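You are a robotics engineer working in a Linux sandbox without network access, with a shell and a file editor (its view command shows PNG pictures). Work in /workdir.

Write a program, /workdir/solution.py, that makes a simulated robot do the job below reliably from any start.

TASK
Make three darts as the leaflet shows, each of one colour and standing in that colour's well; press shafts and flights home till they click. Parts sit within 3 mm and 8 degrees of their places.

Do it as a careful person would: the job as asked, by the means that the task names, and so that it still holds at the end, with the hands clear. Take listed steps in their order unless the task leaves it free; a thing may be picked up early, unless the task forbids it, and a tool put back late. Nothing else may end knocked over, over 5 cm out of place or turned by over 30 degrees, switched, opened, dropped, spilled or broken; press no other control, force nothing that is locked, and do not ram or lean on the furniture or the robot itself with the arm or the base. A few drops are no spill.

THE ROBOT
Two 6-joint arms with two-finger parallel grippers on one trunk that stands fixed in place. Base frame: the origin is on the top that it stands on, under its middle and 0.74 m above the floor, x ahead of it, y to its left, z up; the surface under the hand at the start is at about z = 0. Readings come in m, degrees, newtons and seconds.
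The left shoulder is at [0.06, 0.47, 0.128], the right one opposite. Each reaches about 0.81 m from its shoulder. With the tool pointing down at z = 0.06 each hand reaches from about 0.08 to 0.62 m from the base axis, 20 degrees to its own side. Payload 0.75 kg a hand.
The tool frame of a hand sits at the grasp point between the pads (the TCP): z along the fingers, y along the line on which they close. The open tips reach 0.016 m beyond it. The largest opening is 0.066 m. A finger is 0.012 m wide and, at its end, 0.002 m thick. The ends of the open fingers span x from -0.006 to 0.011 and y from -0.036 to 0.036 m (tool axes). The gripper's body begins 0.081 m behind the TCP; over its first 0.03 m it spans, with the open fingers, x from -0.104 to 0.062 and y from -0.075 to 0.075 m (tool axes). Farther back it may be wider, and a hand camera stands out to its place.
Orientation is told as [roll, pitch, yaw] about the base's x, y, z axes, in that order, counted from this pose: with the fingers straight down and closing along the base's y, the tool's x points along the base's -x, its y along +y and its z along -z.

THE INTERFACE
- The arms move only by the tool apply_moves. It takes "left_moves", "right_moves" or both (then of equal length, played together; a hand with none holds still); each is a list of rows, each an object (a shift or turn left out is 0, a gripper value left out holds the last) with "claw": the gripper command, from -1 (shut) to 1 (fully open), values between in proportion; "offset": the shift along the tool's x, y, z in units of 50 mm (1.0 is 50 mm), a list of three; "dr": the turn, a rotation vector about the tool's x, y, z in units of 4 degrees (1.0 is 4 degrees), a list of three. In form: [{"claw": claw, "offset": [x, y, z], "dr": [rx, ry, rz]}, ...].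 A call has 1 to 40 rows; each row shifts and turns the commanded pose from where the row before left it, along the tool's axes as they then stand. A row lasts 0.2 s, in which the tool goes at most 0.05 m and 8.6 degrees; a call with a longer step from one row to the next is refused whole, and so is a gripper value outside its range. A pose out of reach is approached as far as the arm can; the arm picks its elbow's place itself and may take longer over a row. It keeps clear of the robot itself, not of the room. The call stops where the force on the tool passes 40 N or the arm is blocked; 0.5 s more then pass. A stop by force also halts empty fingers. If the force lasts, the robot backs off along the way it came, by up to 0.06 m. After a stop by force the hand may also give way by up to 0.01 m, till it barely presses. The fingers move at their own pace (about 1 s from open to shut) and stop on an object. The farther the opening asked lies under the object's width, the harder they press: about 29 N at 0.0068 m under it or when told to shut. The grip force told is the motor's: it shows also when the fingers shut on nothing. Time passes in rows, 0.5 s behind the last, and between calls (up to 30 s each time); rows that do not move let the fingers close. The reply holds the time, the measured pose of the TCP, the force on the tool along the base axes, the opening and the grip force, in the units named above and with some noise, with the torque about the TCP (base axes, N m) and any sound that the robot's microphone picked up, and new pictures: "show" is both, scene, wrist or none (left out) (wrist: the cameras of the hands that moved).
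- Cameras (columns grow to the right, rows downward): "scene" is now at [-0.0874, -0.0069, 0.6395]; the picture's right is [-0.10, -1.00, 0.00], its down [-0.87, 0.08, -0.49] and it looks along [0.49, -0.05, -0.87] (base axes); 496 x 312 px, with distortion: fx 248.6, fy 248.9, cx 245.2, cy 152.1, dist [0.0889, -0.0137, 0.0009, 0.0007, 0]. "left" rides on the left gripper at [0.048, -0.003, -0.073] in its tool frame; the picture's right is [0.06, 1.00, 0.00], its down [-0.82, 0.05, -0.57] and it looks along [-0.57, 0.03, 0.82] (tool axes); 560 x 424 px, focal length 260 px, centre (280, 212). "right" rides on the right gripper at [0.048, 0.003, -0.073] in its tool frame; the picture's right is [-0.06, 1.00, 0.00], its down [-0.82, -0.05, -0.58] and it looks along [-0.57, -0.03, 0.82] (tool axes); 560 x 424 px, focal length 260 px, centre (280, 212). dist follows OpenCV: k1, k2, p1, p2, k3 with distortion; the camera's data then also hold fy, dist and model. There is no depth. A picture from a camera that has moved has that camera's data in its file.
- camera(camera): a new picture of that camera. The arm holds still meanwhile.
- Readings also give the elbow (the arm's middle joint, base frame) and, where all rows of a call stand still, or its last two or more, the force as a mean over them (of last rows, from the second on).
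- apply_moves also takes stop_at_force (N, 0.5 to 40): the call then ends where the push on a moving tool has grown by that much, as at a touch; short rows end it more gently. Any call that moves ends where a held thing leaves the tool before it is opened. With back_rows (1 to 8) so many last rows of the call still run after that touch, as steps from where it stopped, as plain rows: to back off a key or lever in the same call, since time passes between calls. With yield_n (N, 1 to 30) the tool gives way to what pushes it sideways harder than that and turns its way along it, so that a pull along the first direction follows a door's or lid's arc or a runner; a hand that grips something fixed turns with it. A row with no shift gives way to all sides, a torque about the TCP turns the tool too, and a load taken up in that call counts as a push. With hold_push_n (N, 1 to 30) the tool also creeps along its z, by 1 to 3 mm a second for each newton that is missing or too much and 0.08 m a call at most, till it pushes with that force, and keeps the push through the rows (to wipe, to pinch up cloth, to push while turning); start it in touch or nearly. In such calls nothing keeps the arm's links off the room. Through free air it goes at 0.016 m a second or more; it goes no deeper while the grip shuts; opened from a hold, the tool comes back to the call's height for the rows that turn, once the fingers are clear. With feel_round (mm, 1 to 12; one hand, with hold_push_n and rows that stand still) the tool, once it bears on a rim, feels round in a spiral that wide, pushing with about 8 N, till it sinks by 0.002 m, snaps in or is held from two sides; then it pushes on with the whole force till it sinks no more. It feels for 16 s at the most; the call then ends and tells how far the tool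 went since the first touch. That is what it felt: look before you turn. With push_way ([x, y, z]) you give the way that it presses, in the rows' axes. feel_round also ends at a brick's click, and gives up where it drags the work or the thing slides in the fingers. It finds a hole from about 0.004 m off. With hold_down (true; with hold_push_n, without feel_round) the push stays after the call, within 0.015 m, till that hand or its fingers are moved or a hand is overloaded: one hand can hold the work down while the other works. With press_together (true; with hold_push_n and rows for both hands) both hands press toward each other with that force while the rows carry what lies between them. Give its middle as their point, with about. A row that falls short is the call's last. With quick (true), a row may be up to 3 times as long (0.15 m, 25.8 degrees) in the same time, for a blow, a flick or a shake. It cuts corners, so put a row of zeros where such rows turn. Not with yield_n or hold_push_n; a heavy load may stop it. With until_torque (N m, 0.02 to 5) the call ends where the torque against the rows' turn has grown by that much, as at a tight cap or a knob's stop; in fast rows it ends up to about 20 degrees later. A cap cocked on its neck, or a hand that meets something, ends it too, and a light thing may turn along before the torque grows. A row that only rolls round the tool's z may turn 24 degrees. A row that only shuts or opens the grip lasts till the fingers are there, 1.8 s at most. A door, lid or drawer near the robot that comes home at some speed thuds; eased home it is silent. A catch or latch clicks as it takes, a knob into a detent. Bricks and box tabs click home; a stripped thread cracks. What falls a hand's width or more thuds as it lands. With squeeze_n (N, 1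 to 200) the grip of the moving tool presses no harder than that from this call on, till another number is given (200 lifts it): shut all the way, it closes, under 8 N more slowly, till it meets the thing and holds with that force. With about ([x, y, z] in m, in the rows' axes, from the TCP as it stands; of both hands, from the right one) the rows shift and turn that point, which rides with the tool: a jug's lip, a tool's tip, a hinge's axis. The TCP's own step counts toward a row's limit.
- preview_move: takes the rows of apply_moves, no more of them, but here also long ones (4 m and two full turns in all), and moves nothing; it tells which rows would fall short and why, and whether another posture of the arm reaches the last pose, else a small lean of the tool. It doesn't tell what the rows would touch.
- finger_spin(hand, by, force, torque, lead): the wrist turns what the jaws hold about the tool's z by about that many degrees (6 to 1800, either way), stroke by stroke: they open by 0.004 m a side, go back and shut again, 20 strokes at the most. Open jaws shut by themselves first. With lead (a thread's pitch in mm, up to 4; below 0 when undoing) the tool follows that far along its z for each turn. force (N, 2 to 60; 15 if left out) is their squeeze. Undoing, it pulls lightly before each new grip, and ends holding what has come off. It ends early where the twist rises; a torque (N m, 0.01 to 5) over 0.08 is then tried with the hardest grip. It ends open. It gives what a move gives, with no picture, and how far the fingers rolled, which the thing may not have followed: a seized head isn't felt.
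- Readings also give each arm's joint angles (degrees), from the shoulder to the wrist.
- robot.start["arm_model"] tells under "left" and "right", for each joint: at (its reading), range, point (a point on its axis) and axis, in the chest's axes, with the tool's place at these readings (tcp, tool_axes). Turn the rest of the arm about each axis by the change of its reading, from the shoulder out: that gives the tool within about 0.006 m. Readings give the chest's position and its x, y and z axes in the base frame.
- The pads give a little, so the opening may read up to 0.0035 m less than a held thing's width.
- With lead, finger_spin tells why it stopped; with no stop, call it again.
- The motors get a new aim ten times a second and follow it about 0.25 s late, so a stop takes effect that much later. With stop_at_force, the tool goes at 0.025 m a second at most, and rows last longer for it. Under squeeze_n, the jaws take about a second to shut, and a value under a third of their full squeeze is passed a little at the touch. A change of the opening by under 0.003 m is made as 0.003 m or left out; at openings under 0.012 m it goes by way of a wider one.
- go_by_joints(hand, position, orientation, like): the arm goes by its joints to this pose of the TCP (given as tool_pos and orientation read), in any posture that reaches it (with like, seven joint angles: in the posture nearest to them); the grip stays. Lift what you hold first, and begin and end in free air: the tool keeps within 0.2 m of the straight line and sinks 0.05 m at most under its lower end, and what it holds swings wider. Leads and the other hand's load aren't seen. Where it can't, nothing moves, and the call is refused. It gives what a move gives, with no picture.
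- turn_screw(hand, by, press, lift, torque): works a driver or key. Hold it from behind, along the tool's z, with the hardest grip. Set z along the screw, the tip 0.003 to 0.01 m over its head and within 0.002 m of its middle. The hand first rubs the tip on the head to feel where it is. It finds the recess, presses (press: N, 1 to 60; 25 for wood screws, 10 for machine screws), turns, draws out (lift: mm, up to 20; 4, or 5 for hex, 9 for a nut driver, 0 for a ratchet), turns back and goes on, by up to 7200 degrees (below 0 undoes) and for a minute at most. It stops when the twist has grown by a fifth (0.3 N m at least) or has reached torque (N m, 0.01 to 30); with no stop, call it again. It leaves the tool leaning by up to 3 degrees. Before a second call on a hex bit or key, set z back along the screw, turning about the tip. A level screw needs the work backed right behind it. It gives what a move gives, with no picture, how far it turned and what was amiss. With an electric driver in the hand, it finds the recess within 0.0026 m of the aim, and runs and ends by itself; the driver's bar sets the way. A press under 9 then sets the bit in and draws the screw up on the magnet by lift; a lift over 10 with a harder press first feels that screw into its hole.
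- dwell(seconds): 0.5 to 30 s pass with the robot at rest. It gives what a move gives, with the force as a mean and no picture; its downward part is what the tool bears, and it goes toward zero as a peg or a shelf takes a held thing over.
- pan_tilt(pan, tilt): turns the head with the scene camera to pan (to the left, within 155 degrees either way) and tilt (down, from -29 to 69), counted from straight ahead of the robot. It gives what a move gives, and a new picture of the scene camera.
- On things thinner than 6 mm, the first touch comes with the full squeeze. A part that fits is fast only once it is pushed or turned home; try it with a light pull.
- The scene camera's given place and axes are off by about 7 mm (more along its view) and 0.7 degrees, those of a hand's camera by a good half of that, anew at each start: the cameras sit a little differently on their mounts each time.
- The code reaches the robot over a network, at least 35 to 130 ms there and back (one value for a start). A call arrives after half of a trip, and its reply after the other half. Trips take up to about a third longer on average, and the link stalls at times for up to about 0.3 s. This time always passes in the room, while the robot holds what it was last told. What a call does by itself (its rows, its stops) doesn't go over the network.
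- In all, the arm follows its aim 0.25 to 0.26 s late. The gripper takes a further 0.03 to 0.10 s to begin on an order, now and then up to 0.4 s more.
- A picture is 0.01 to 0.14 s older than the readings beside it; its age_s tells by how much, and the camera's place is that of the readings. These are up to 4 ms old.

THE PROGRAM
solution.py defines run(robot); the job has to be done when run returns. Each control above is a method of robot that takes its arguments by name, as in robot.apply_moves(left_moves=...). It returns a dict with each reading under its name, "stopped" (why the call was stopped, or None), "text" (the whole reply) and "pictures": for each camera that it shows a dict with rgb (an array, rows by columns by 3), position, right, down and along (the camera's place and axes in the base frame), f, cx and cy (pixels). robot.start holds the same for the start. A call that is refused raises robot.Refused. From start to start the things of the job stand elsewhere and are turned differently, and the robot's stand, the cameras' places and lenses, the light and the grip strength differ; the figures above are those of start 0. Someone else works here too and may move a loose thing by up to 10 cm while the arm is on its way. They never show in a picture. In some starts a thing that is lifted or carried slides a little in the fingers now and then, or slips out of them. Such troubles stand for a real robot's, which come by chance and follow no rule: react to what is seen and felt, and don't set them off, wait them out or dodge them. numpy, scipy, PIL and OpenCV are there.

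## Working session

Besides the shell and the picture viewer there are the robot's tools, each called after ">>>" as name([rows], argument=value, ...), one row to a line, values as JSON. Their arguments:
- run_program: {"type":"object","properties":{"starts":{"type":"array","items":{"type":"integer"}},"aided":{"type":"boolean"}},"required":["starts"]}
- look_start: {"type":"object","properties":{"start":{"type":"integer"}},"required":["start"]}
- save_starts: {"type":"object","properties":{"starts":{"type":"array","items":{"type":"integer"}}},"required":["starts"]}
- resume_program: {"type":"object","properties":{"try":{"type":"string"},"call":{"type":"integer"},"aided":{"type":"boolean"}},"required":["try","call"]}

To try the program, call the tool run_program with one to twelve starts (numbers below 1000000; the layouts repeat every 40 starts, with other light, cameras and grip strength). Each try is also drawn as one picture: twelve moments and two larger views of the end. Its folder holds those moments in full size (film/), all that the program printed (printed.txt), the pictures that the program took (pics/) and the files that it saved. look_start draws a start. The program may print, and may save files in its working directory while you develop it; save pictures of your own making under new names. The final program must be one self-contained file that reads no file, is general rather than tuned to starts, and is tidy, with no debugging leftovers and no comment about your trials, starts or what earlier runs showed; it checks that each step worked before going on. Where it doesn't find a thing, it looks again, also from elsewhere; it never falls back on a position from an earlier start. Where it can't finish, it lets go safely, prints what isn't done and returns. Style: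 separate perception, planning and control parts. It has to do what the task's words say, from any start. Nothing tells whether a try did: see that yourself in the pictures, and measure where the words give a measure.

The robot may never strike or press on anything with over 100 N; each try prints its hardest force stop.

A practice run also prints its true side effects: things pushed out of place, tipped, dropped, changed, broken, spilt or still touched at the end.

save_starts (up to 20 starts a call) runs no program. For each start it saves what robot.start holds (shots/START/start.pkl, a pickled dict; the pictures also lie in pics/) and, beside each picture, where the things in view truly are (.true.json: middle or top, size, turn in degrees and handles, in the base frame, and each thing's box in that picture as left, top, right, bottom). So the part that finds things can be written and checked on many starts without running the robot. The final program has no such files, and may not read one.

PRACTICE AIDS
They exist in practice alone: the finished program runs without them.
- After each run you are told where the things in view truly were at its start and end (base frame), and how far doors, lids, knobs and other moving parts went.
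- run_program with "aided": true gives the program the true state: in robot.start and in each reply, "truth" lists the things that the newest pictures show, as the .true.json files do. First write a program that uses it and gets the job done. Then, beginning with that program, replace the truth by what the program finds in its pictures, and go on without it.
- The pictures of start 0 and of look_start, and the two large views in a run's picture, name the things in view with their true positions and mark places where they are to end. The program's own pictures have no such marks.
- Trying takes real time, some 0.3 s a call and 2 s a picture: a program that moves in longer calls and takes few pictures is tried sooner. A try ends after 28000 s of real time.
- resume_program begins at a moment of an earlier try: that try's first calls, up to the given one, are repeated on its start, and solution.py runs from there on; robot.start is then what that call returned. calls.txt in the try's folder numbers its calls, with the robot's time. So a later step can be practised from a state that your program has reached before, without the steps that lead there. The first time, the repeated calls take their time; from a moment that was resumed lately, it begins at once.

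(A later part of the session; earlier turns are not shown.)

View /workdir/tmp/a.png

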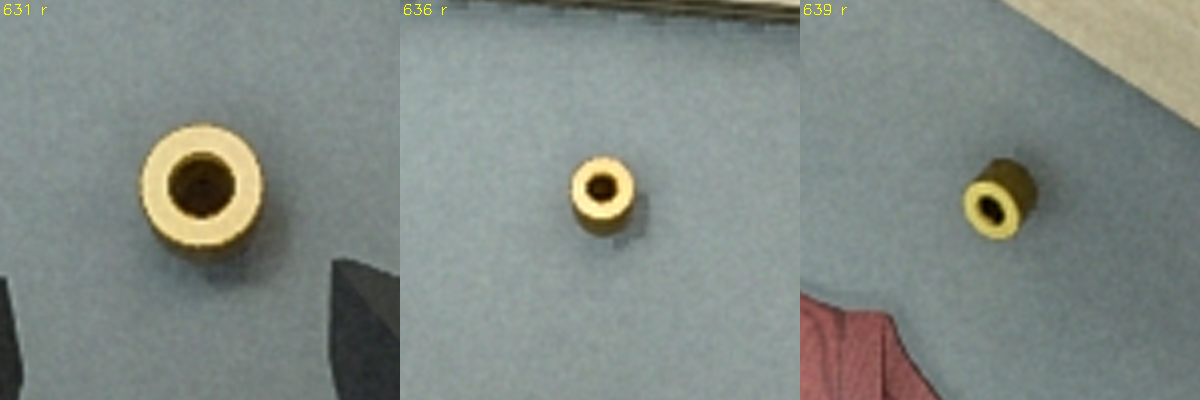

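```bash
cd /workdir; wc -l src/*.py; cat src/00_head.py src/10_geometry.py src/20_arm.py src/30_things.py
```

```text
    37 src/00_head.py
   157 src/10_geometry.py
   133 src/20_arm.py
   150 src/30_things.py
   180 src/40_pictures.py
   169 src/45_calibration.py
   334 src/50_parts.py
    98 src/60_routes.py
   290 src/65_grips.py
   177 src/70_rig.py
   415 src/80_job.py
  2140 total
"""Assembles three darts in their stand with a two-armed robot.

The robot first photographs the table with both hand cameras. From these
pictures it finds the furniture and the parts, and works out how far its arms
truly are from their readings. It then follows the leaflet: noses, shafts,
collars, flights. One hand carries a part while the other watches it from the
side, and every step is checked before the next begins.

Lengths are in metres, angles in radians, poses are 4 x 4 matrices in the base
frame. A part's frame sits at its lower end with z along its axis.
"""
import contextlib
import copy
import functools
import itertools
from collections import Counter
from dataclasses import dataclass, field

import cv2
import numpy as np
from scipy.spatial import ConvexHull

MM = 1e-3
DEG = np.pi / 180
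X, Y, Z = np.eye(3)
HANDS = ('left', 'right')
COLOURS = ('red', 'blue', 'green')


class Setback(Exception):
    """A step did not work and has to be looked at again."""


class NoWay(Setback):
    """A move cannot be made, and nothing has moved."""


# =============================================================================
# Geometry
# =============================================================================

def shift(vector):
    pose = np.eye(4)
    pose[:3, 3] = vector
    return pose


def turn(vector):
    pose = np.eye(4)
    pose[:3, :3] = cv2.Rodrigues(np.asarray(vector, float))[0]
    return pose


def invert(pose):
    back = np.eye(4)
    back[:3, :3] = pose[:3, :3].T
    back[:3, 3] = -pose[:3, 3] @ pose[:3, :3]
    return back


def carry(pose, points):
    return np.asarray(points) @ pose[:3, :3].T + pose[:3, 3]


def unit(vectors):
    return vectors / (np.linalg.norm(vectors, axis=-1, keepdims=True) + 1e-12)


def angle_between(a, b):
    return np.arccos(np.clip(unit(a) @ unit(b), -1, 1))


def wrap(angle, period=2 * np.pi):
    return (angle + period / 2) % period - period / 2


def nudge(twist):
    """The pose made of a shift (first three values) and a rotation vector."""
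    return shift(twist[:3]) @ turn(twist[3:])


def twist_of(pose):
    """The inverse of nudge, for turns under half a circle."""
    r = pose[:3, :3]
    axis = np.array([r[2, 1] - r[1, 2], r[0, 2] - r[2, 0], r[1, 0] - r[0, 1]]) / 2
    angle = np.arctan2(np.linalg.norm(axis), (np.trace(r) - 1) / 2)
    return np.r_[pose[:3, 3], unit(axis) * angle]


def twist_map(pose):
    """Converts a small twist in the axes of pose into one about the base origin."""
    axes = pose[:3, :3]
    return np.block([[axes, np.cross(pose[:3, 3], axes.T).T], [np.zeros((3, 3)), axes]])


def flat_pose(x, y, yaw):
    return shift([x, y, 0]) @ turn(Z * yaw)


def yaw_of(vector):
    return np.arctan2(vector[1], vector[0])


def box(xs, ys, zs):
    """Corners of a box whose bounds are given in millimetres."""
    return np.array(list(itertools.product(xs, ys, zs))) * MM


def circle(radius, height, sides=24):
    angles = np.arange(sides) * 2 * np.pi / sides
    return np.c_[radius * np.cos(angles), radius * np.sin(angles), np.full(sides, height)]


def cylinder(radius, bottom, top, sides=24):
    return np.vstack([circle(radius, bottom, sides), circle(radius, top, sides)])


class Solid:
    """A union of convex pieces, each given by its corners.

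    It is kept as bounding planes and as points along the edges. Each point
    knows the two planes that meet there and the length of edge it stands for.
    """

    def __init__(self, *pieces, spacing=4 * MM):
        planes, points, faces, lengths, self.starts = [], [], [], [], []
        for corners in pieces:
            hull = ConvexHull(corners)
            own, face = np.unique(hull.equations.round(6) + 0.0, axis=0, return_inverse=True)
            face = face.ravel() + len(planes)
            self.starts.append(len(planes))
            planes.extend(own)
            for i, k in zip(*np.nonzero(face[:, None] < face[hull.neighbors])):
                a, b = corners[np.delete(hull.simplices[i], k)]
                length = np.linalg.norm(b - a)
                count = int(length / spacing) + 1
                points.extend(a + np.outer(np.arange(count) + 0.5, b - a) / count)
                faces += [(face[i], face[hull.neighbors[i, k]])] * count
                lengths += [length / count] * count
        self.planes, self.faces, self.lengths = map(np.array, (planes, faces, lengths))
        self.points = np.vstack([points, *pieces])
        self.piece_ends = len(points) + np.cumsum([0] + [len(corners) for corners in pieces])
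        self.centre = (self.points.min(0) + self.points.max(0)) / 2
        self.radius = np.linalg.norm(self.points - self.centre, axis=1).max()

    def at(self, pose):
        moved = copy.copy(self)
        moved.planes = self.planes @ invert(pose)
        moved.points = carry(pose, self.points)
        moved.centre = carry(pose, self.centre)
        return moved

    def pieces(self):
        return np.split(self.points, self.piece_ends)[1:-1]

    def distance(self, points):
        """A lower bound of each point's distance, negative inside."""
        heights = self.planes[:, :3] @ points.T + self.planes[:, 3:]
        return np.maximum.reduceat(heights, self.starts).min(0)

    def gap(self, other, enough):
        """The room between two solids, reckoned up to `enough`."""
        if np.linalg.norm(self.centre - other.centre) > self.radius + other.radius + enough:
            return enough
        for a, b in ((self, other), (other, self)):
            near = ((a.points - b.centre) ** 2).sum(1) < (b.radius + enough) ** 2
            if near.any():
                enough = min(enough, b.distance(a.points[near]).min())
        return enough

    def blocks(self, eye, points, margin=0.0, upto=1.0):
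        """Which lines of sight meet the solid, followed `upto` times as far as their points."""
        rays = points - eye
        towards = self.centre - eye
        hit = towards @ towards - (unit(rays) @ towards) ** 2 < (self.radius + margin) ** 2
        if hit.any():
            slopes = self.planes[:, :3] @ rays[hit].T + 1e-12
            crossings = (margin - self.planes @ np.r_[eye, 1])[:, None] / slopes
            enter = np.maximum.reduceat(np.where(slopes < 0, crossings, 0), self.starts)
            leave = np.minimum.reduceat(np.where(slopes > 0, crossings, upto), self.starts)
            hit[hit] = (np.maximum(enter, 0) < np.minimum(leave, upto)).any(0)
        return hit

    def contour(self, eye):
        """Points where lines of sight graze the pieces, with outward normals and edge vectors."""
        facing = self.planes @ np.r_[eye, 1] > 0
        kept = np.nonzero(facing[self.faces[:, 0]] != facing[self.faces[:, 1]])[0]
        first, second = self.planes[self.faces[kept].T, :3]
        along = unit(np.cross(first, second))
        outward = unit(np.cross(along, self.points[kept] - eye))
        outward *= np.sign((outward * (first + second)).sum(1, keepdims=True))
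        return self.points[kept], outward, along * self.lengths[kept, None]


# =============================================================================
# The robot's arms
# =============================================================================

UPPER_ARM, FOREARM, HAND_LENGTH = np.hypot(0.3, 0.05955), 0.3, 0.1997
ELBOW_CRANK = np.arctan2(0.05955, 0.3)
# Usable joint ranges; the waist counts towards the robot's middle.
JOINT_LOW = np.array([-50, -60, 24, -150, 14, -166]) * DEG
JOINT_HIGH = np.array([75.5, 64, 152, 150, 119, 166]) * DEG
STIFFNESS = np.array([41, 265, 227, 11, 37, 10.0])      # N m per radian
FULL_OPENING = 66 * MM
TIP = 16.3 * MM                     # how far the fingertips reach beyond the TCP
CAMERA_PLACE = np.array([48, 0, -73]) * MM

# How far an arm may be from its readings: six joint zeros, the place of its
# foot, and the shift and turn of its camera on the mount.
ARM_ERROR_SPREAD = np.r_[np.array([1.5, 1, 1, 4, 4, 4]) * DEG, [5 * MM] * 3,
                         np.array([2.2, 2.2, 4.5]) * MM, [0.35 * DEG] * 3]


def finger_solid(side):
    """A finger with its gripping face in the plane y = 0."""
    sections = [box((-3.5, 9), (0, 2), (16.3,)), box((-8, 12), (0, 10), (0,)),
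                box((-18, 17), (0, 21), (-20,)), box((-30, 25), (0, 29), (-43,)),
                box((-20, 15), (0, 29), (-70,))]
    return Solid(np.vstack(sections) * [1, side, 1])


FINGERS = {side: finger_solid(side) for side in (-1, 1)}
# The outline of a fingertip as the hand's camera sees it.
FINGERTIP_RIM = np.array([(11.4, 10, 0), (8.9, 0, 16.5), (-1.6, 0, 16.5), (-4.5, 0, 0)]) * MM
GRIPPER_BODY = Solid(box((-30, 20), (-75, 75), (-97, -70)),        # rail
                     box((-42, 25), (-37, 37), (-225, -97)),       # motor and wrist
                     box((-125, -42), (-25, 25), (-137, -92)),     # bracket
                     spacing=8 * MM)
CAMERA_BODY = Solid(box((20, 62), (-13, 13), (-95, -70)), spacing=8 * MM)
ELBOW_BODY = Solid(box((-22, 60), (-36, 36), (200, 322)), spacing=20 * MM)
FOREARM_BODY = Solid(cylinder(0.04, -0.02, 0.32, sides=8), spacing=20 * MM)


def gripper_solids(tool, opening):
    fingers = [FINGERS[side].at(tool @ shift(Y * side * opening / 2)) for side in FINGERS]
    return fingers + [GRIPPER_BODY.at(tool), CAMERA_BODY.at(tool)]


def tool_turn(heading, tilt, roll=0.0):
    """Fingers tilted from straight down towards a heading; unrolled, the camera is below."""
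    return turn(Z * heading) @ turn(Y * (np.pi - tilt)) @ turn(Z * roll)


class Arm:
    """Kinematics of one arm, both as its motors tell them and as they truly are."""

    def __init__(self, hand):
        self.hand = hand
        self.side = 1 if hand == 'left' else -1
        self.shoulder = np.array([0.06, 0.47 * self.side, 0.128])
        self.error = np.zeros(len(ARM_ERROR_SPREAD))

    def joint_frames(self, joints):
        """The nominal frame after each joint, and the tool's."""
        frames, frame = [], shift(self.shoulder)
        reaches = (0 * Z, 0 * Z, np.array([0.05955, 0, 0.3]), 0 * Z, FOREARM * Z, 0 * Z)
        for angle, axis, reach in zip(joints, (Z, Y, Y, Z, Y, Z), reaches):
            link = turn(axis * angle)
            link[:3, 3] = reach
            frame = frame @ link
            frames.append(frame)
        return frames + [frame @ shift(Z * HAND_LENGTH)]

    def nominal_pose(self, joints):
        return self.joint_frames(joints)[-1]

    def nominal_joints(self, tool):
        """Elbow-up joint angles for a nominal tool pose, or None out of reach."""
        wrist = tool[:3, 3] - tool[:3, 2] * HAND_LENGTH - self.shoulder
        cosine = (wrist @ wrist - UPPER_ARM ** 2 - FOREARM ** 2) / (2 * UPPER_ARM * FOREARM)
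        if abs(cosine) > 1:
            return None
        bend = np.arccos(cosine)
        waist = yaw_of(wrist)
        lean = (np.arctan2(np.hypot(*wrist[:2]), wrist[2])
                - np.arctan2(FOREARM * np.sin(bend), UPPER_ARM + FOREARM * cosine))
        rest = (turn(Z * waist) @ turn(Y * (lean + bend)))[:3, :3].T @ tool[:3, :3]
        return np.array([waist, lean - ELBOW_CRANK, bend + ELBOW_CRANK, yaw_of(rest[:, 2]),
                         np.arccos(np.clip(rest[2, 2], -1, 1)),
                         np.arctan2(rest[2, 1], -rest[2, 0])])

    def pose(self, joints, error=None):
        """Where the tool truly is at these joint readings."""
        error = self.error if error is None else error
        return shift(error[6:9]) @ self.nominal_pose(joints + error[:6])

    def joints_for(self, tool):
        """The joint readings that truly give a tool pose, or None where there are none."""
        joints = self.nominal_joints(shift(-self.error[6:9]) @ tool)
        if joints is None:
            return None
        joints -= self.error[:6]
        ranged = joints * (-self.side, 1, 1, 1, 1, 1)
        return joints if (ranged > JOINT_LOW).all() and (ranged < JOINT_HIGH).all() else None

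    def camera_pose(self, joints, reported, error=None):
        """Where the hand camera truly is, given its reported pose."""
        error = self.error if error is None else error
        mount = invert(self.nominal_pose(joints)) @ reported
        return self.pose(joints, error) @ mount @ nudge(error[9:])

    def torques(self, joints, force, point):
        """The joint torques with which the arm exerts a force at a point."""
        frames = self.joint_frames(joints + self.error[:6])
        point = point - self.error[6:9]
        return np.array([frame[:3, column] @ np.cross(point - frame[:3, 3], force)
                         for frame, column in zip(frames, (2, 1, 1, 2, 1, 2))])

    def solids(self, joints, opening):
        """The two fingers, the gripper's body, its camera, the forearm and the elbow."""
        frames = self.joint_frames(joints + self.error[:6])
        foot = shift(self.error[6:9])
        return gripper_solids(foot @ frames[-1], opening) + [FOREARM_BODY.at(foot @ frames[3]),
                                                             ELBOW_BODY.at(foot @ frames[1])]

    def read_joints(self, reply):
        """The joint readings of a reply, refined by the finer reading of the tool's pose."""
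        roll, pitch, yaw = np.array(reply[self.hand + '_orientation']) * DEG
        tool = (shift(reply[self.hand + '_tool_pos']) @ turn(Z * yaw) @ turn(Y * pitch)
                @ turn(X * roll) @ turn(Y * np.pi))
        signs = np.array([-self.side, 1, 1, -self.side, 1, -self.side])
        coarse = np.delete(reply[self.hand + '_joint angles'], 2) * signs * DEG
        fine = self.nominal_joints(tool)
        return fine if fine is not None and np.abs(fine - coarse).max() < DEG else coarse


# =============================================================================
# The things of the job
# =============================================================================

STAND_TOP, BOARD_TOP, RACK_TOP = 32 * MM, 8.5 * MM, 33 * MM
RACK_FLOOR = 11 * MM
WELL_PLACES = dict(zip(COLOURS, np.outer([75, 0, -75], Y) * MM))
RACK_HOLES = box((60,), (-65, 0, 65), (0,)) + Z * RACK_FLOOR
RING_RADIUS, RING_INNER_RADIUS = 17.7 * MM, 11.35 * MM

STAND = Solid(box((-40, 40), (-115, 115), (0, STAND_TOP / MM)))
RING = Solid(cylinder(RING_RADIUS, STAND_TOP - 0.05 * MM, STAND_TOP, sides=36))
RING_HOLE = Solid(cylinder(RING_INNER_RADIUS, STAND_TOP - 0.05 * MM, STAND_TOP, sides=36))
BOARD_SIZE = np.array([300, 220]) * MM
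BOARD = Solid(box((-150, 150), (-110, 110), (0, BOARD_TOP / MM)), spacing=6 * MM)
RACK = Solid(box((45, 75), (-90, 90), (0, RACK_TOP / MM)))
PINS = Solid(*(cylinder(2.8 * MM, 0, 21 * MM, sides=6) + place
               for place in box((48, -61), (-65, 0, 65), (0,))))
TABLE = Solid(box((-500, 900), (-900, 900), (-100, 0)), spacing=9)
# The leaflet and the room's corner, seen from midway between the two boards.
LEAFLET = Solid(np.vstack([box((149, 344), (-213, 213), (0,)),
                           box((320, 344), (-213, 213), (266,))]), spacing=8 * MM)
WALLS = Solid(box((375, 900), (-900, 900), (0, 900)), box((-900, 900), (620, 900), (0, 900)),
              spacing=9)
# The head's mast and the feet of the arms.
TRUNK = [Solid(cylinder(0.052, 0, 0.11, sides=12), cylinder(0.04, 0, 0.7, sides=8), spacing=15 * MM),
         *(Solid(cylinder(0.105, 0, 0.02, sides=12), cylinder(0.08, 0, 0.19, sides=12),
                 spacing=15 * MM).at(shift(Arm(hand).shoulder * (1, 1, 0))) for hand in HANDS)]


def disc(radius, height):
    return Solid(cylinder(radius, height - 0.02 * MM, height + 0.02 * MM))


class Kind:
    """The shape of a kind of part: a cylinder, maybe with fins, and with holes at its ends (0 or 1).

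    The fingertips hold it no lower than `lowest_grip`. `body` is the piece of the
    cylinder that shows its colour.
    """

    def __init__(self, name, radius, length, lowest_grip=0.0, fins=(), holes=(), bore=MM, rim=None, body=None):
        self.name, self.radius, self.length = name, radius, length
        self.lowest_grip, self.holes = lowest_grip, holes
        self.solid = Solid(cylinder(radius, 0, length), *fins, spacing=2 * MM)
        self.painted = self.solid if body is None else Solid(body, spacing=2 * MM)
        self.mouths = {end: disc(bore, abs(end * length - 0.4 * MM)) for end in holes}
        self.rims = {end: disc(rim or radius, end * length) for end in holes}


FIN = np.array([(r, y, z) for r, z in ((5, 2), (17.3, 14), (19.6, 32), (5, 32))
                for y in (-0.6, 0.6)]) * MM
PLUG = 12 * MM      # the dark lower end of a shaft
WELL = Kind('well', RING_RADIUS, 0.05 * MM)     # seen by its painted ring
NOSE = Kind('nose', 8.7 * MM, 28 * MM, 13 * MM, holes=(1,), bore=3.2 * MM, rim=7.95 * MM,
            body=np.vstack([circle(8.55 * MM, 0), circle(7.95 * MM, 28 * MM)]))
SHAFT = Kind('shaft', 3 * MM, 120 * MM, 96 * MM, body=cylinder(3 * MM, PLUG, 120 * MM))
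COLLAR = Kind('collar', 7.25 * MM, 11 * MM, 1.8 * MM, holes=(0, 1), bore=3.7 * MM)
FLIGHT = Kind('flight', 5.65 * MM, 52 * MM, 34.5 * MM,
              fins=[carry(turn(Z * k * 120 * DEG), FIN) for k in range(3)])

# The leaflet's order. Each kind goes into or over another, and this far past its top.
STEPS = {NOSE: (WELL, 10 * MM), SHAFT: (NOSE, 14 * MM), COLLAR: (SHAFT, 106 * MM), FLIGHT: (SHAFT, 16 * MM)}


@dataclass(eq=False)
class Part:
    """A part and what is known of it."""
    kind: Kind
    colour: str
    pose: np.ndarray = None     # None while it is carried or missing
    last: np.ndarray = None     # the point where a missing part was last
    dart: str = None            # the dart it has become part of
    views: list = field(default_factory=list)       # the best pictures of it as it is now
    inspected: bool = False     # whether it has had a close look as it is now
    hand: str = None            # the hand that carries it
    held: np.ndarray = None     # its pose in that hand's tool frame

    def __str__(self):
        return f'{self.colour} {self.kind.name}'

    def lose(self, point):
        self.pose = self.dart = self.hand = None
        self.last, self.views, self.inspected = point, [], False

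    def solid(self):
        return self.kind.solid.at(self.pose)

    def stands(self):
        return abs(self.pose[2, 2]) > 0.8

    def point(self, share):
        """A point on the axis: 0 is the lower end and 1 the upper."""
        return carry(self.pose, Z * share * self.kind.length)


class Scene:
    """Where the furniture and the parts are."""

    def __init__(self, stand, boards):
        self.stand = stand
        self.boards = boards        # poses of the shafts' board and the flights' board
        self.parts = [Part(kind, 'brass' if kind is COLLAR else colour)
                      for kind in STEPS for colour in COLOURS]
        left, right = (board[:3, 3] for board in boards)
        middle = flat_pose(*(left + right)[:2] / 2, yaw_of(left - right) - 90 * DEG)
        self.leaflet = LEAFLET.at(middle)
        self.fixtures = [RACK.at(boards[0]), PINS.at(boards[1]), self.leaflet, WALLS.at(middle), *TRUNK]

    def well(self, colour):
        return Part(WELL, colour, self.stand @ shift(WELL_PLACES[colour] + Z * STAND_TOP), dart=colour)

    def missing(self):
        return [part for part in self.parts if part.pose is None and not part.hand]

    def tops(self, sunk=0.0):
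        """The flat things that parts may rest on."""
        placed = zip((STAND, TABLE, BOARD, BOARD), (self.stand, np.eye(4), *self.boards))
        return [solid.at(shift(-Z * sunk) @ pose) for solid, pose in placed]

    def others(self, part=None):
        return [other for other in self.parts if other is not part and other.pose is not None]

    def things(self, part=None):
        """Everything that stands on the tops, save one part."""
        return self.fixtures + [other.solid() for other in self.others(part)]

    def floor(self, point):
        """The height of the top that lies under a point."""
        for solid, pose in zip((STAND, BOARD, BOARD), (self.stand, *self.boards)):
            if solid.distance(carry(invert(pose), [(point[0], point[1], MM)]))[0] < 0:
                return STAND_TOP if solid is STAND else BOARD_TOP
        return 0.0

    def fitted(self, dart, kind):
        """A dart's part of some kind, or None while it has none."""
        if kind is WELL:
            return self.well(dart)
        return next((part for part in self.parts if part.dart == dart and part.kind is kind), None)

    def wanted(self, dart):
        """The kind of part that a dart needs next, or None once it is whole."""
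        return next((kind for kind in STEPS if not self.fitted(dart, kind)), None)

    def seat(self, dart):
        """Where a dart's next part belongs."""
        host, depth = STEPS[self.wanted(dart)]
        return self.fitted(dart, host).pose @ shift(Z * (host.length - depth))
```

```bash
cd /workdir; cat src/40_pictures.py src/45_calibration.py
```

```text
# =============================================================================
# Perception: pictures and edges
# =============================================================================

def above(value, limit, width):
    """A soft test that goes from 0 to 1 as the value passes the limit."""
    return np.clip(0.5 + (value - limit) / width, 0, 1)


def colour_gains(images):
    """The gains that turn the table in a camera's pictures a middling grey."""
    pixels = np.array(images)[:, ::3, ::3].reshape(-1, 3).astype(np.float32)
    red, green, blue = np.log(pixels + 6).T
    greyish = (pixels.max(1) > 90) & (np.abs(red - green + 0.09) < 0.12) & (np.abs(blue - green) < 0.15)
    return 150 / np.median(pixels[greyish], axis=0) if greyish.any() else np.ones(3)


def likeness(colour, rgb):
    """How much each pixel looks like a material, mostly from 0 to 1."""
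    red, green, blue = np.moveaxis(np.log(rgb.astype(np.float32) + 6), -1, 0)
    if colour == 'red':
        return above(red - green, 0.55, 0.25) * above(blue - green, -0.32, 0.1)
    if colour == 'green':
        return above(green - red, 0.2, 0.25) * above(green - blue, 0.13, 0.12)
    if colour == 'blue':
        return above(blue - red, 0.35, 0.25) * above(blue - green, 0.17, 0.12)
    if colour == 'brass':
        return above(2 * green - blue - red, 0.23, 0.2) * above(0.24, np.abs(red - green - 0.2), 0.08)
    if colour == 'wood':
        return above(red - blue, 0.17, 0.12) * above(green - red, -0.5, 0.1)
    if colour == 'dark':
        return above(-green, -np.log(95), 0.4)
    return (red + green + blue) / 0.9       # 'any': only differences count


class View:
    """A hand camera's picture, with the state of both arms when it was taken."""

    def __init__(self, reply, hand, arms, gains):
        picture = reply['pictures'][hand]
        self.hand = hand
        self.image = cv2.GaussianBlur(np.ascontiguousarray(picture['rgb']), (0, 0), 0.7)
        self.balance(gains)
        self.size = np.array(self.image.shape[1::-1])
        self.focal = picture['f']
        self.middle = np.array([picture['cx'], picture['cy']]) - 0.5
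        left, _, right = np.linalg.svd(np.c_[picture['right'], picture['down'], picture['along']])
        self.reported = shift(picture['position'])
        self.reported[:3, :3] = left @ right
        self.joints = {h: arms[h].read_joints(reply) for h in HANDS}
        self.openings = {h: reply[h + '_opening'] for h in HANDS}
        self.place(arms)

    def balance(self, gains):
        self.image = np.clip(self.image * gains + 0.5, 0, 255).astype(np.uint8)

    def place(self, arms):
        """Works out where the camera and the hands were, by the arms' calibration."""
        self.pose = arms[self.hand].camera_pose(self.joints[self.hand], self.reported)
        self.eye = self.pose[:3, 3]
        self.tools = {h: arms[h].pose(self.joints[h]) for h in HANDS}
        self.hands = []
        for h in HANDS:
            solids = arms[h].solids(self.joints[h], self.openings[h])
            self.hands += solids[:2] if h == self.hand else solids

    def project(self, points):
        """Pixels and depths of points."""
        local = (points - self.eye) @ self.pose[:3, :3]
        depth = np.maximum(local[..., 2], 1e-4)
        return self.middle + self.focal * local[..., :2] / depth[..., None], depth

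    def frames(self, pixels, border=3):
        return ((pixels > border) & (pixels < self.size - 1 - border)).all(-1)

    def at_height(self, pixel, height):
        """The point at some height that a pixel looks at."""
        ray = self.pose[:3, :3] @ np.r_[(pixel - self.middle) / self.focal, 1]
        return self.eye + ray * (height - self.eye[2]) / min(ray[2], -1e-3)

    def sample(self, pixels):
        """Colours at a two-dimensional array of pixels."""
        return cv2.remap(self.image, pixels.astype(np.float32), None, cv2.INTER_LINEAR,
                         borderMode=cv2.BORDER_REPLICATE)

    def mask(self, colour, level=0.5):
        return (likeness(colour, self.image) > level) & (self.image.max(2) > 30)

    def blobs(self, colour, least=12, level=0.5):
        """The patches of one colour, each as an array of pixels."""
        mask = self.mask(colour, level)
        _, labels, stats, _ = cv2.connectedComponentsWithStats(mask.astype(np.uint8))
        return [np.argwhere(labels[y:y + h, x:x + w] == i)[:, ::-1] + (x, y)
                for i, (x, y, w, h, area) in enumerate(stats) if i and area >= least]

    def motion_rows(self, points, normals):
        """How many pixels the points move along picture normals for a twist about the origin."""
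        pixels, depth = self.project(points)
        slant = -((pixels - self.middle) * normals).sum(1) / self.focal
        gradient = np.c_[normals, slant] @ self.pose[:3, :3].T * (self.focal / depth)[:, None]
        return np.c_[gradient, np.cross(points, gradient)]


@dataclass
class Edges:
    """The outline of a model in one view, set against the edges found there."""
    normals: np.ndarray         # in the picture, away from the coloured side
    rows: np.ndarray            # see View.motion_rows
    weights: np.ndarray
    offsets: np.ndarray         # pixels from the outline to the edge
    found: np.ndarray
    swelling: np.ndarray = 0.0  # pixels that the outline moves for each metre that the model is thicker


def visible_outline(view, solid, hiders=(), alike=(), floor=-1.0):
    """Points of a solid's outline above `floor` that should show as edges, with normals and weights.

    `hiders` matter where they stand in front, things of like colour also behind.
    """
    points, outward, along = solid.contour(view.eye)
    pixels, depth = view.project(points)
    kept = view.frames(pixels) & (depth > 0.03) & (points[:, 2] > floor)
    beside = points + outward * (2 * depth / view.focal)[:, None]
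    tests = [(other, points, 2 * MM, 1.0) for other in view.hands]
    tests += [(other, points, 0.3 * MM, 1.0) for other in hiders]
    tests += [(other, beside, 0.0, 9.0) for other in (solid, *alike)]
    for other, targets, margin, upto in tests:
        if kept.any():
            kept[kept] = ~other.blocks(view.eye, targets[kept], margin, upto)
    spans = np.linalg.norm(view.project(points[kept] + along[kept])[0] - pixels[kept], axis=1)
    return points[kept], unit(outward[kept] @ view.pose[:3, :2]), np.minimum(spans / 3, 1)


def edge_offsets(view, pixels, normals, colour, reach):
    """Searches along each normal for the place where a colour ends."""
    steps = np.arange(-reach - 4, reach + 4.1, 0.5)
    rgb = view.sample(pixels[:, None] + normals[:, None] * steps[:, None]).astype(np.float32)
    like = likeness(colour, rgb)
    inner = np.arange(8, len(steps) - 8)
    contrast = sum(like[:, inner - k] - like[:, inner + k] for k in (2, 3, 4, 5)) / 4
    sharpness = like[:, inner - 1] - like[:, inner + 1]
    if colour == 'any':
        contrast, sharpness = np.abs(contrast), np.abs(sharpness)
    best = np.argmax(contrast + 0.05 * sharpness - 0.1 * np.abs(steps[inner]) / reach, axis=1)
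    line = np.arange(len(best))
    change = rgb[line, inner[best] + 4] - rgb[line, inner[best] - 4]
    slope = np.maximum(np.einsum('nsc,nc->ns', np.gradient(rgb, axis=1), change), 0)
    offsets = steps[inner[best]]
    for _ in range(4):
        weights = slope ** 2 * np.exp(-0.3 * (steps - offsets[:, None]) ** 2) + 1e-9
        offsets = weights @ steps / weights.sum(1)
    return offsets, contrast[line, best] > 0.45


def find_edges(view, solid, colour, reach, hollow=False, **hidden):
    """Edges near a solid's outline, or None if it is out of sight. A hollow has the colour outside."""
    points, normals, weights = visible_outline(view, solid, **hidden)
    if weights.sum() < 1:
        return None
    normals = -normals if hollow else normals
    pixels, depth = view.project(points)
    return Edges(normals, view.motion_rows(points, normals), weights,
                 *edge_offsets(view, pixels, normals, colour, reach), (not hollow) * view.focal / depth)


def robust_step(rows, offsets, weights, state, spread, tolerance):
    """The change of a state that best explains measured offsets, and its covariance.

    Beforehand the state is expected at zero within `spread`. Offsets that stay
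    unexplained by more than `tolerance` count less and less.
    """
    scaled, step = rows * spread, np.zeros(len(state))
    for widening in (4, 2, 1.4, 1, 1, 1):
        misses = (offsets - scaled @ step) / (tolerance * widening)
        trust = weights / tolerance ** 2 / (1 + misses ** 2)
        information = scaled.T @ (scaled * trust[:, None]) + np.eye(len(state))
        step = np.linalg.solve(information, scaled.T @ (offsets * trust) - state / spread)
    return step * spread, np.linalg.inv(information) * np.outer(spread, spread)


# =============================================================================
# Perception: the furniture, and the arms' calibration by it
# =============================================================================

def ring_pixels(view):
    """The middles of the stand's three painted rings in a picture, or None."""
    spots = [[], [], []]
    for colour, found in zip(COLOURS, spots):
        for blob in view.blobs(colour, least=30, level=0.1):
            outline = cv2.convexHull(blob.astype(np.int32))
            filled = cv2.moments(outline)
            if filled['m00'] > 0.9 * len(blob):
                pixel = np.array([filled['m10'], filled['m01']]) / filled['m00']
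                middle = view.at_height(pixel, STAND_TOP)
                radii = [np.linalg.norm(view.at_height(rim, STAND_TOP) - middle) for rim in outline[:, 0]]
                if min(radii) > 0.45 * max(radii):
                    found.append((pixel, middle, np.mean(radii) / RING_RADIUS))
    spacing = np.linalg.norm(WELL_PLACES['red'])
    for trio in itertools.product(*spots):
        pixels, (red, blue, green), sizes = map(np.array, zip(*trio))
        scale = np.linalg.norm(red - green) / (2 * spacing)
        if (0.6 < scale < 1.6 and np.abs(sizes / scale - 1).max() < 0.3
                and np.linalg.norm((red + green) / 2 - blue) < 0.15 * spacing * scale):
            return pixels
    return None


def stand_from_rings(view, pixels):
    red, blue, green = (view.at_height(pixel, STAND_TOP) for pixel in pixels)
    return flat_pose(*blue[:2], yaw_of(red - green) - 90 * DEG)


def ring_middles(view, stand, pixels):
    """Sets the rings' middles against the model's, in the form of edges."""
    points = np.repeat(carry(stand, np.array(list(WELL_PLACES.values())) + Z * STAND_TOP), 2, axis=0)
    normals = np.tile(np.eye(2), (3, 1))
    offsets = ((np.repeat(pixels, 2, axis=0) - view.project(points)[0]) * normals).sum(1)
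    return Edges(normals, view.motion_rows(points, normals), np.full(6, 9.0), offsets, np.ones(6, bool))


def stand_edges(view, stand, reach, scene=None):
    """Edges of the stand's top and of its rings."""
    things = scene.things() if scene else []
    found = [find_edges(view, STAND.at(stand), 'wood', reach, hiders=things, floor=8 * MM)]
    for colour, place in WELL_PLACES.items():
        for ring in (RING, RING_HOLE):
            found.append(find_edges(view, ring.at(stand @ shift(place)), colour, min(reach, 4),
                                    hollow=ring is RING_HOLE, hiders=things))
    return [edges for edges in found if edges]


def board_edges(view, board, reach, hiders):
    edges = find_edges(view, BOARD.at(board), 'wood', reach, hiders=hiders, floor=BOARD_TOP - 0.2 * MM)
    return [edges] if edges else []


def finger_edges(view, reach):
    """Edges of the camera's own two fingertips."""
    found = []
    for side in FINGERS:
        finger = view.tools[view.hand] @ shift(Y * side * view.openings[view.hand] / 2)
        corners = carry(finger, FINGERTIP_RIM * (1, side, 1))
        points = np.linspace(corners[:-1], corners[1:], 10)[2:-3].reshape(-1, 3)
        along = np.tile(unit(np.diff(view.project(corners)[0], axis=0)), (5, 1))
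        normals = side * along[:, ::-1] * (-1, 1)
        offsets, seen = edge_offsets(view, view.project(points)[0], normals, 'dark', reach)
        found.append(Edges(normals, view.motion_rows(points, normals), np.full(15, 0.3), offsets, seen))
    return found


def adjust(arms, furniture, sightings, tolerance):
    """One joint correction of the arms' errors and the furniture's poses.

    Each sighting is a view, the index of a piece of furniture (None for the
    camera's own fingers) and a list of edges.
    Returns the new poses and the share of the edges that they explain.
    """
    count = len(ARM_ERROR_SPREAD)
    views = list({id(view): view for view, _, _ in sightings}.values())
    first_view = 2 * count + 3 * len(furniture)
    spread = np.r_[ARM_ERROR_SPREAD, ARM_ERROR_SPREAD, [0.1] * 3 * len(furniture),
                   [0.1 * MM, 0.1 * MM, 0.1 * MM, 0.03 * DEG, 0.03 * DEG, 0.03 * DEG] * len(views)]
    state = np.zeros(len(spread))
    state[:2 * count] = np.concatenate([arms[hand].error for hand in HANDS])
    rows, offsets, weights = [], [], []
    for view, index, found in sightings:
        arm, back = arms[view.hand], invert(view.pose)
        motion = np.zeros((6, len(spread)))
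        for k, probe in enumerate(np.eye(count) * 1e-6):
            if index is not None or k >= count - 6:
                moved = arm.camera_pose(view.joints[view.hand], view.reported, arm.error + probe)
                motion[:, HANDS.index(view.hand) * count + k] = -twist_of(moved @ back) / 1e-6
        if index is not None:
            motion[:, 2 * count + 3 * index + np.arange(3)] = twist_map(furniture[index])[:, (0, 1, 5)]
            motion[:, first_view + 6 * views.index(view) + np.arange(6)] = twist_map(view.pose)
        for edges in found:
            rows.append(edges.rows[edges.found] @ motion)
            offsets.append(edges.offsets[edges.found])
            weights.append(edges.weights[edges.found])
    rows, offsets, weights = np.vstack(rows), np.concatenate(offsets), np.concatenate(weights)
    step, _ = robust_step(rows, offsets, weights, state, spread, tolerance)
    for i, hand in enumerate(HANDS):
        arms[hand].error += step[i * count:(i + 1) * count]
    moves = step[2 * count:first_view].reshape(-1, 3)
    explained = np.average(np.abs(offsets - rows @ step) < 2 * tolerance, weights=weights)
    return [pose @ flat_pose(*move) for pose, move in zip(furniture, moves)], explained


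def find_boards(views, stand):
    """Finds a board on either side of the robot in a map of wood-coloured places."""
    cell = 4 * MM
    xs, ys = np.arange(-0.1, 0.75, cell), np.arange(-0.75, 0.75, cell)
    grid = np.stack([*np.meshgrid(xs, ys, indexing='ij'), np.full((len(xs), len(ys)), BOARD_TOP)], -1)
    votes, seen = np.zeros(grid.shape[:2]), np.zeros(grid.shape[:2])
    for view in views:
        pixels, depth = view.project(grid)
        rgb = view.sample(np.clip(pixels, -9, 999))
        clear = view.frames(pixels) & (depth > 0.05) & (rgb.max(2) > 70)
        votes += clear * (2 * likeness('wood', rgb) - 1)
        seen += clear
    wood = (votes / np.maximum(seen, 1)).astype(np.float32)
    wood[STAND.at(stand).distance(grid.reshape(-1, 3)).reshape(wood.shape) < 0.015] = 0
    around = np.stack(np.meshgrid(*[np.arange(-55, 56) * cell] * 2, indexing='ij'), -1)
    best = {}
    for yaw in np.arange(-24, 25, 1.5) * DEG:
        beyond = (np.abs(around @ turn(Z * yaw)[:2, :2]) - BOARD_SIZE / 2).max(-1)
        kernel = np.where(np.abs(beyond) < 0.025, -np.sign(beyond), 0).astype(np.float32)
        match = cv2.filter2D(wood, -1, kernel, borderType=cv2.BORDER_CONSTANT)
        for side in (1, -1):
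            scores = np.where(grid[..., 1] * side > 0.1, match, -np.inf)
            at = np.unravel_index(scores.argmax(), scores.shape)
            if side not in best or scores[at] > best[side][0]:
                best[side] = scores[at], flat_pose(*grid[at][:2], yaw)
    return [best[1][1], best[-1][1]]


def calibrate(arms, views):
    """Calibrates both arms by the stand and the boards, and returns the scene."""
    def settle(furniture, sightings, tolerance):
        furniture, explained = adjust(arms, furniture, sightings, tolerance)
        for view in views:
            view.place(arms)
        return furniture, explained

    rings = [(view, pixels) for view in views if (pixels := ring_pixels(view)) is not None]
    if {view.hand for view, _ in rings} != set(HANDS):
        raise Setback('the stand is not seen by both hands')
    guesses = [stand_from_rings(view, pixels) for view, pixels in rings]
    stand = min(guesses, key=lambda a: sum(np.linalg.norm(a - b) for b in guesses))
    rings = [ring for ring, guess in zip(rings, guesses) if np.linalg.norm((guess - stand)[:, 3]) < 0.16]
    for tolerance in (20, 6, 2):
        (stand,), _ = settle([stand], [(view, 0, [ring_middles(view, stand, pixels)])
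                                       for view, pixels in rings], tolerance)
    for reach in (10, 5, 3):
        (stand,), _ = settle([stand], [(view, 0, stand_edges(view, stand, reach))
                                       for view, _ in rings], reach / 5)
    furniture = [stand] + find_boards(views, stand)
    for reach in (14, 8, 4, 3, 2):
        hiders = [STAND.at(furniture[0]), RACK.at(furniture[1])]
        sightings = [(view, 0, stand_edges(view, furniture[0], reach)) for view in views]
        sightings += [(view, i, board_edges(view, furniture[i], reach, hiders))
                      for view in views for i in (1, 2)]
        sightings += [(view, None, finger_edges(view, reach)) for view in views]
        furniture, explained = settle(furniture, sightings, reach / 5)
    if explained < 0.75:
        raise Setback('the furniture does not fit the pictures')
    return Scene(furniture[0], furniture[1:])
```

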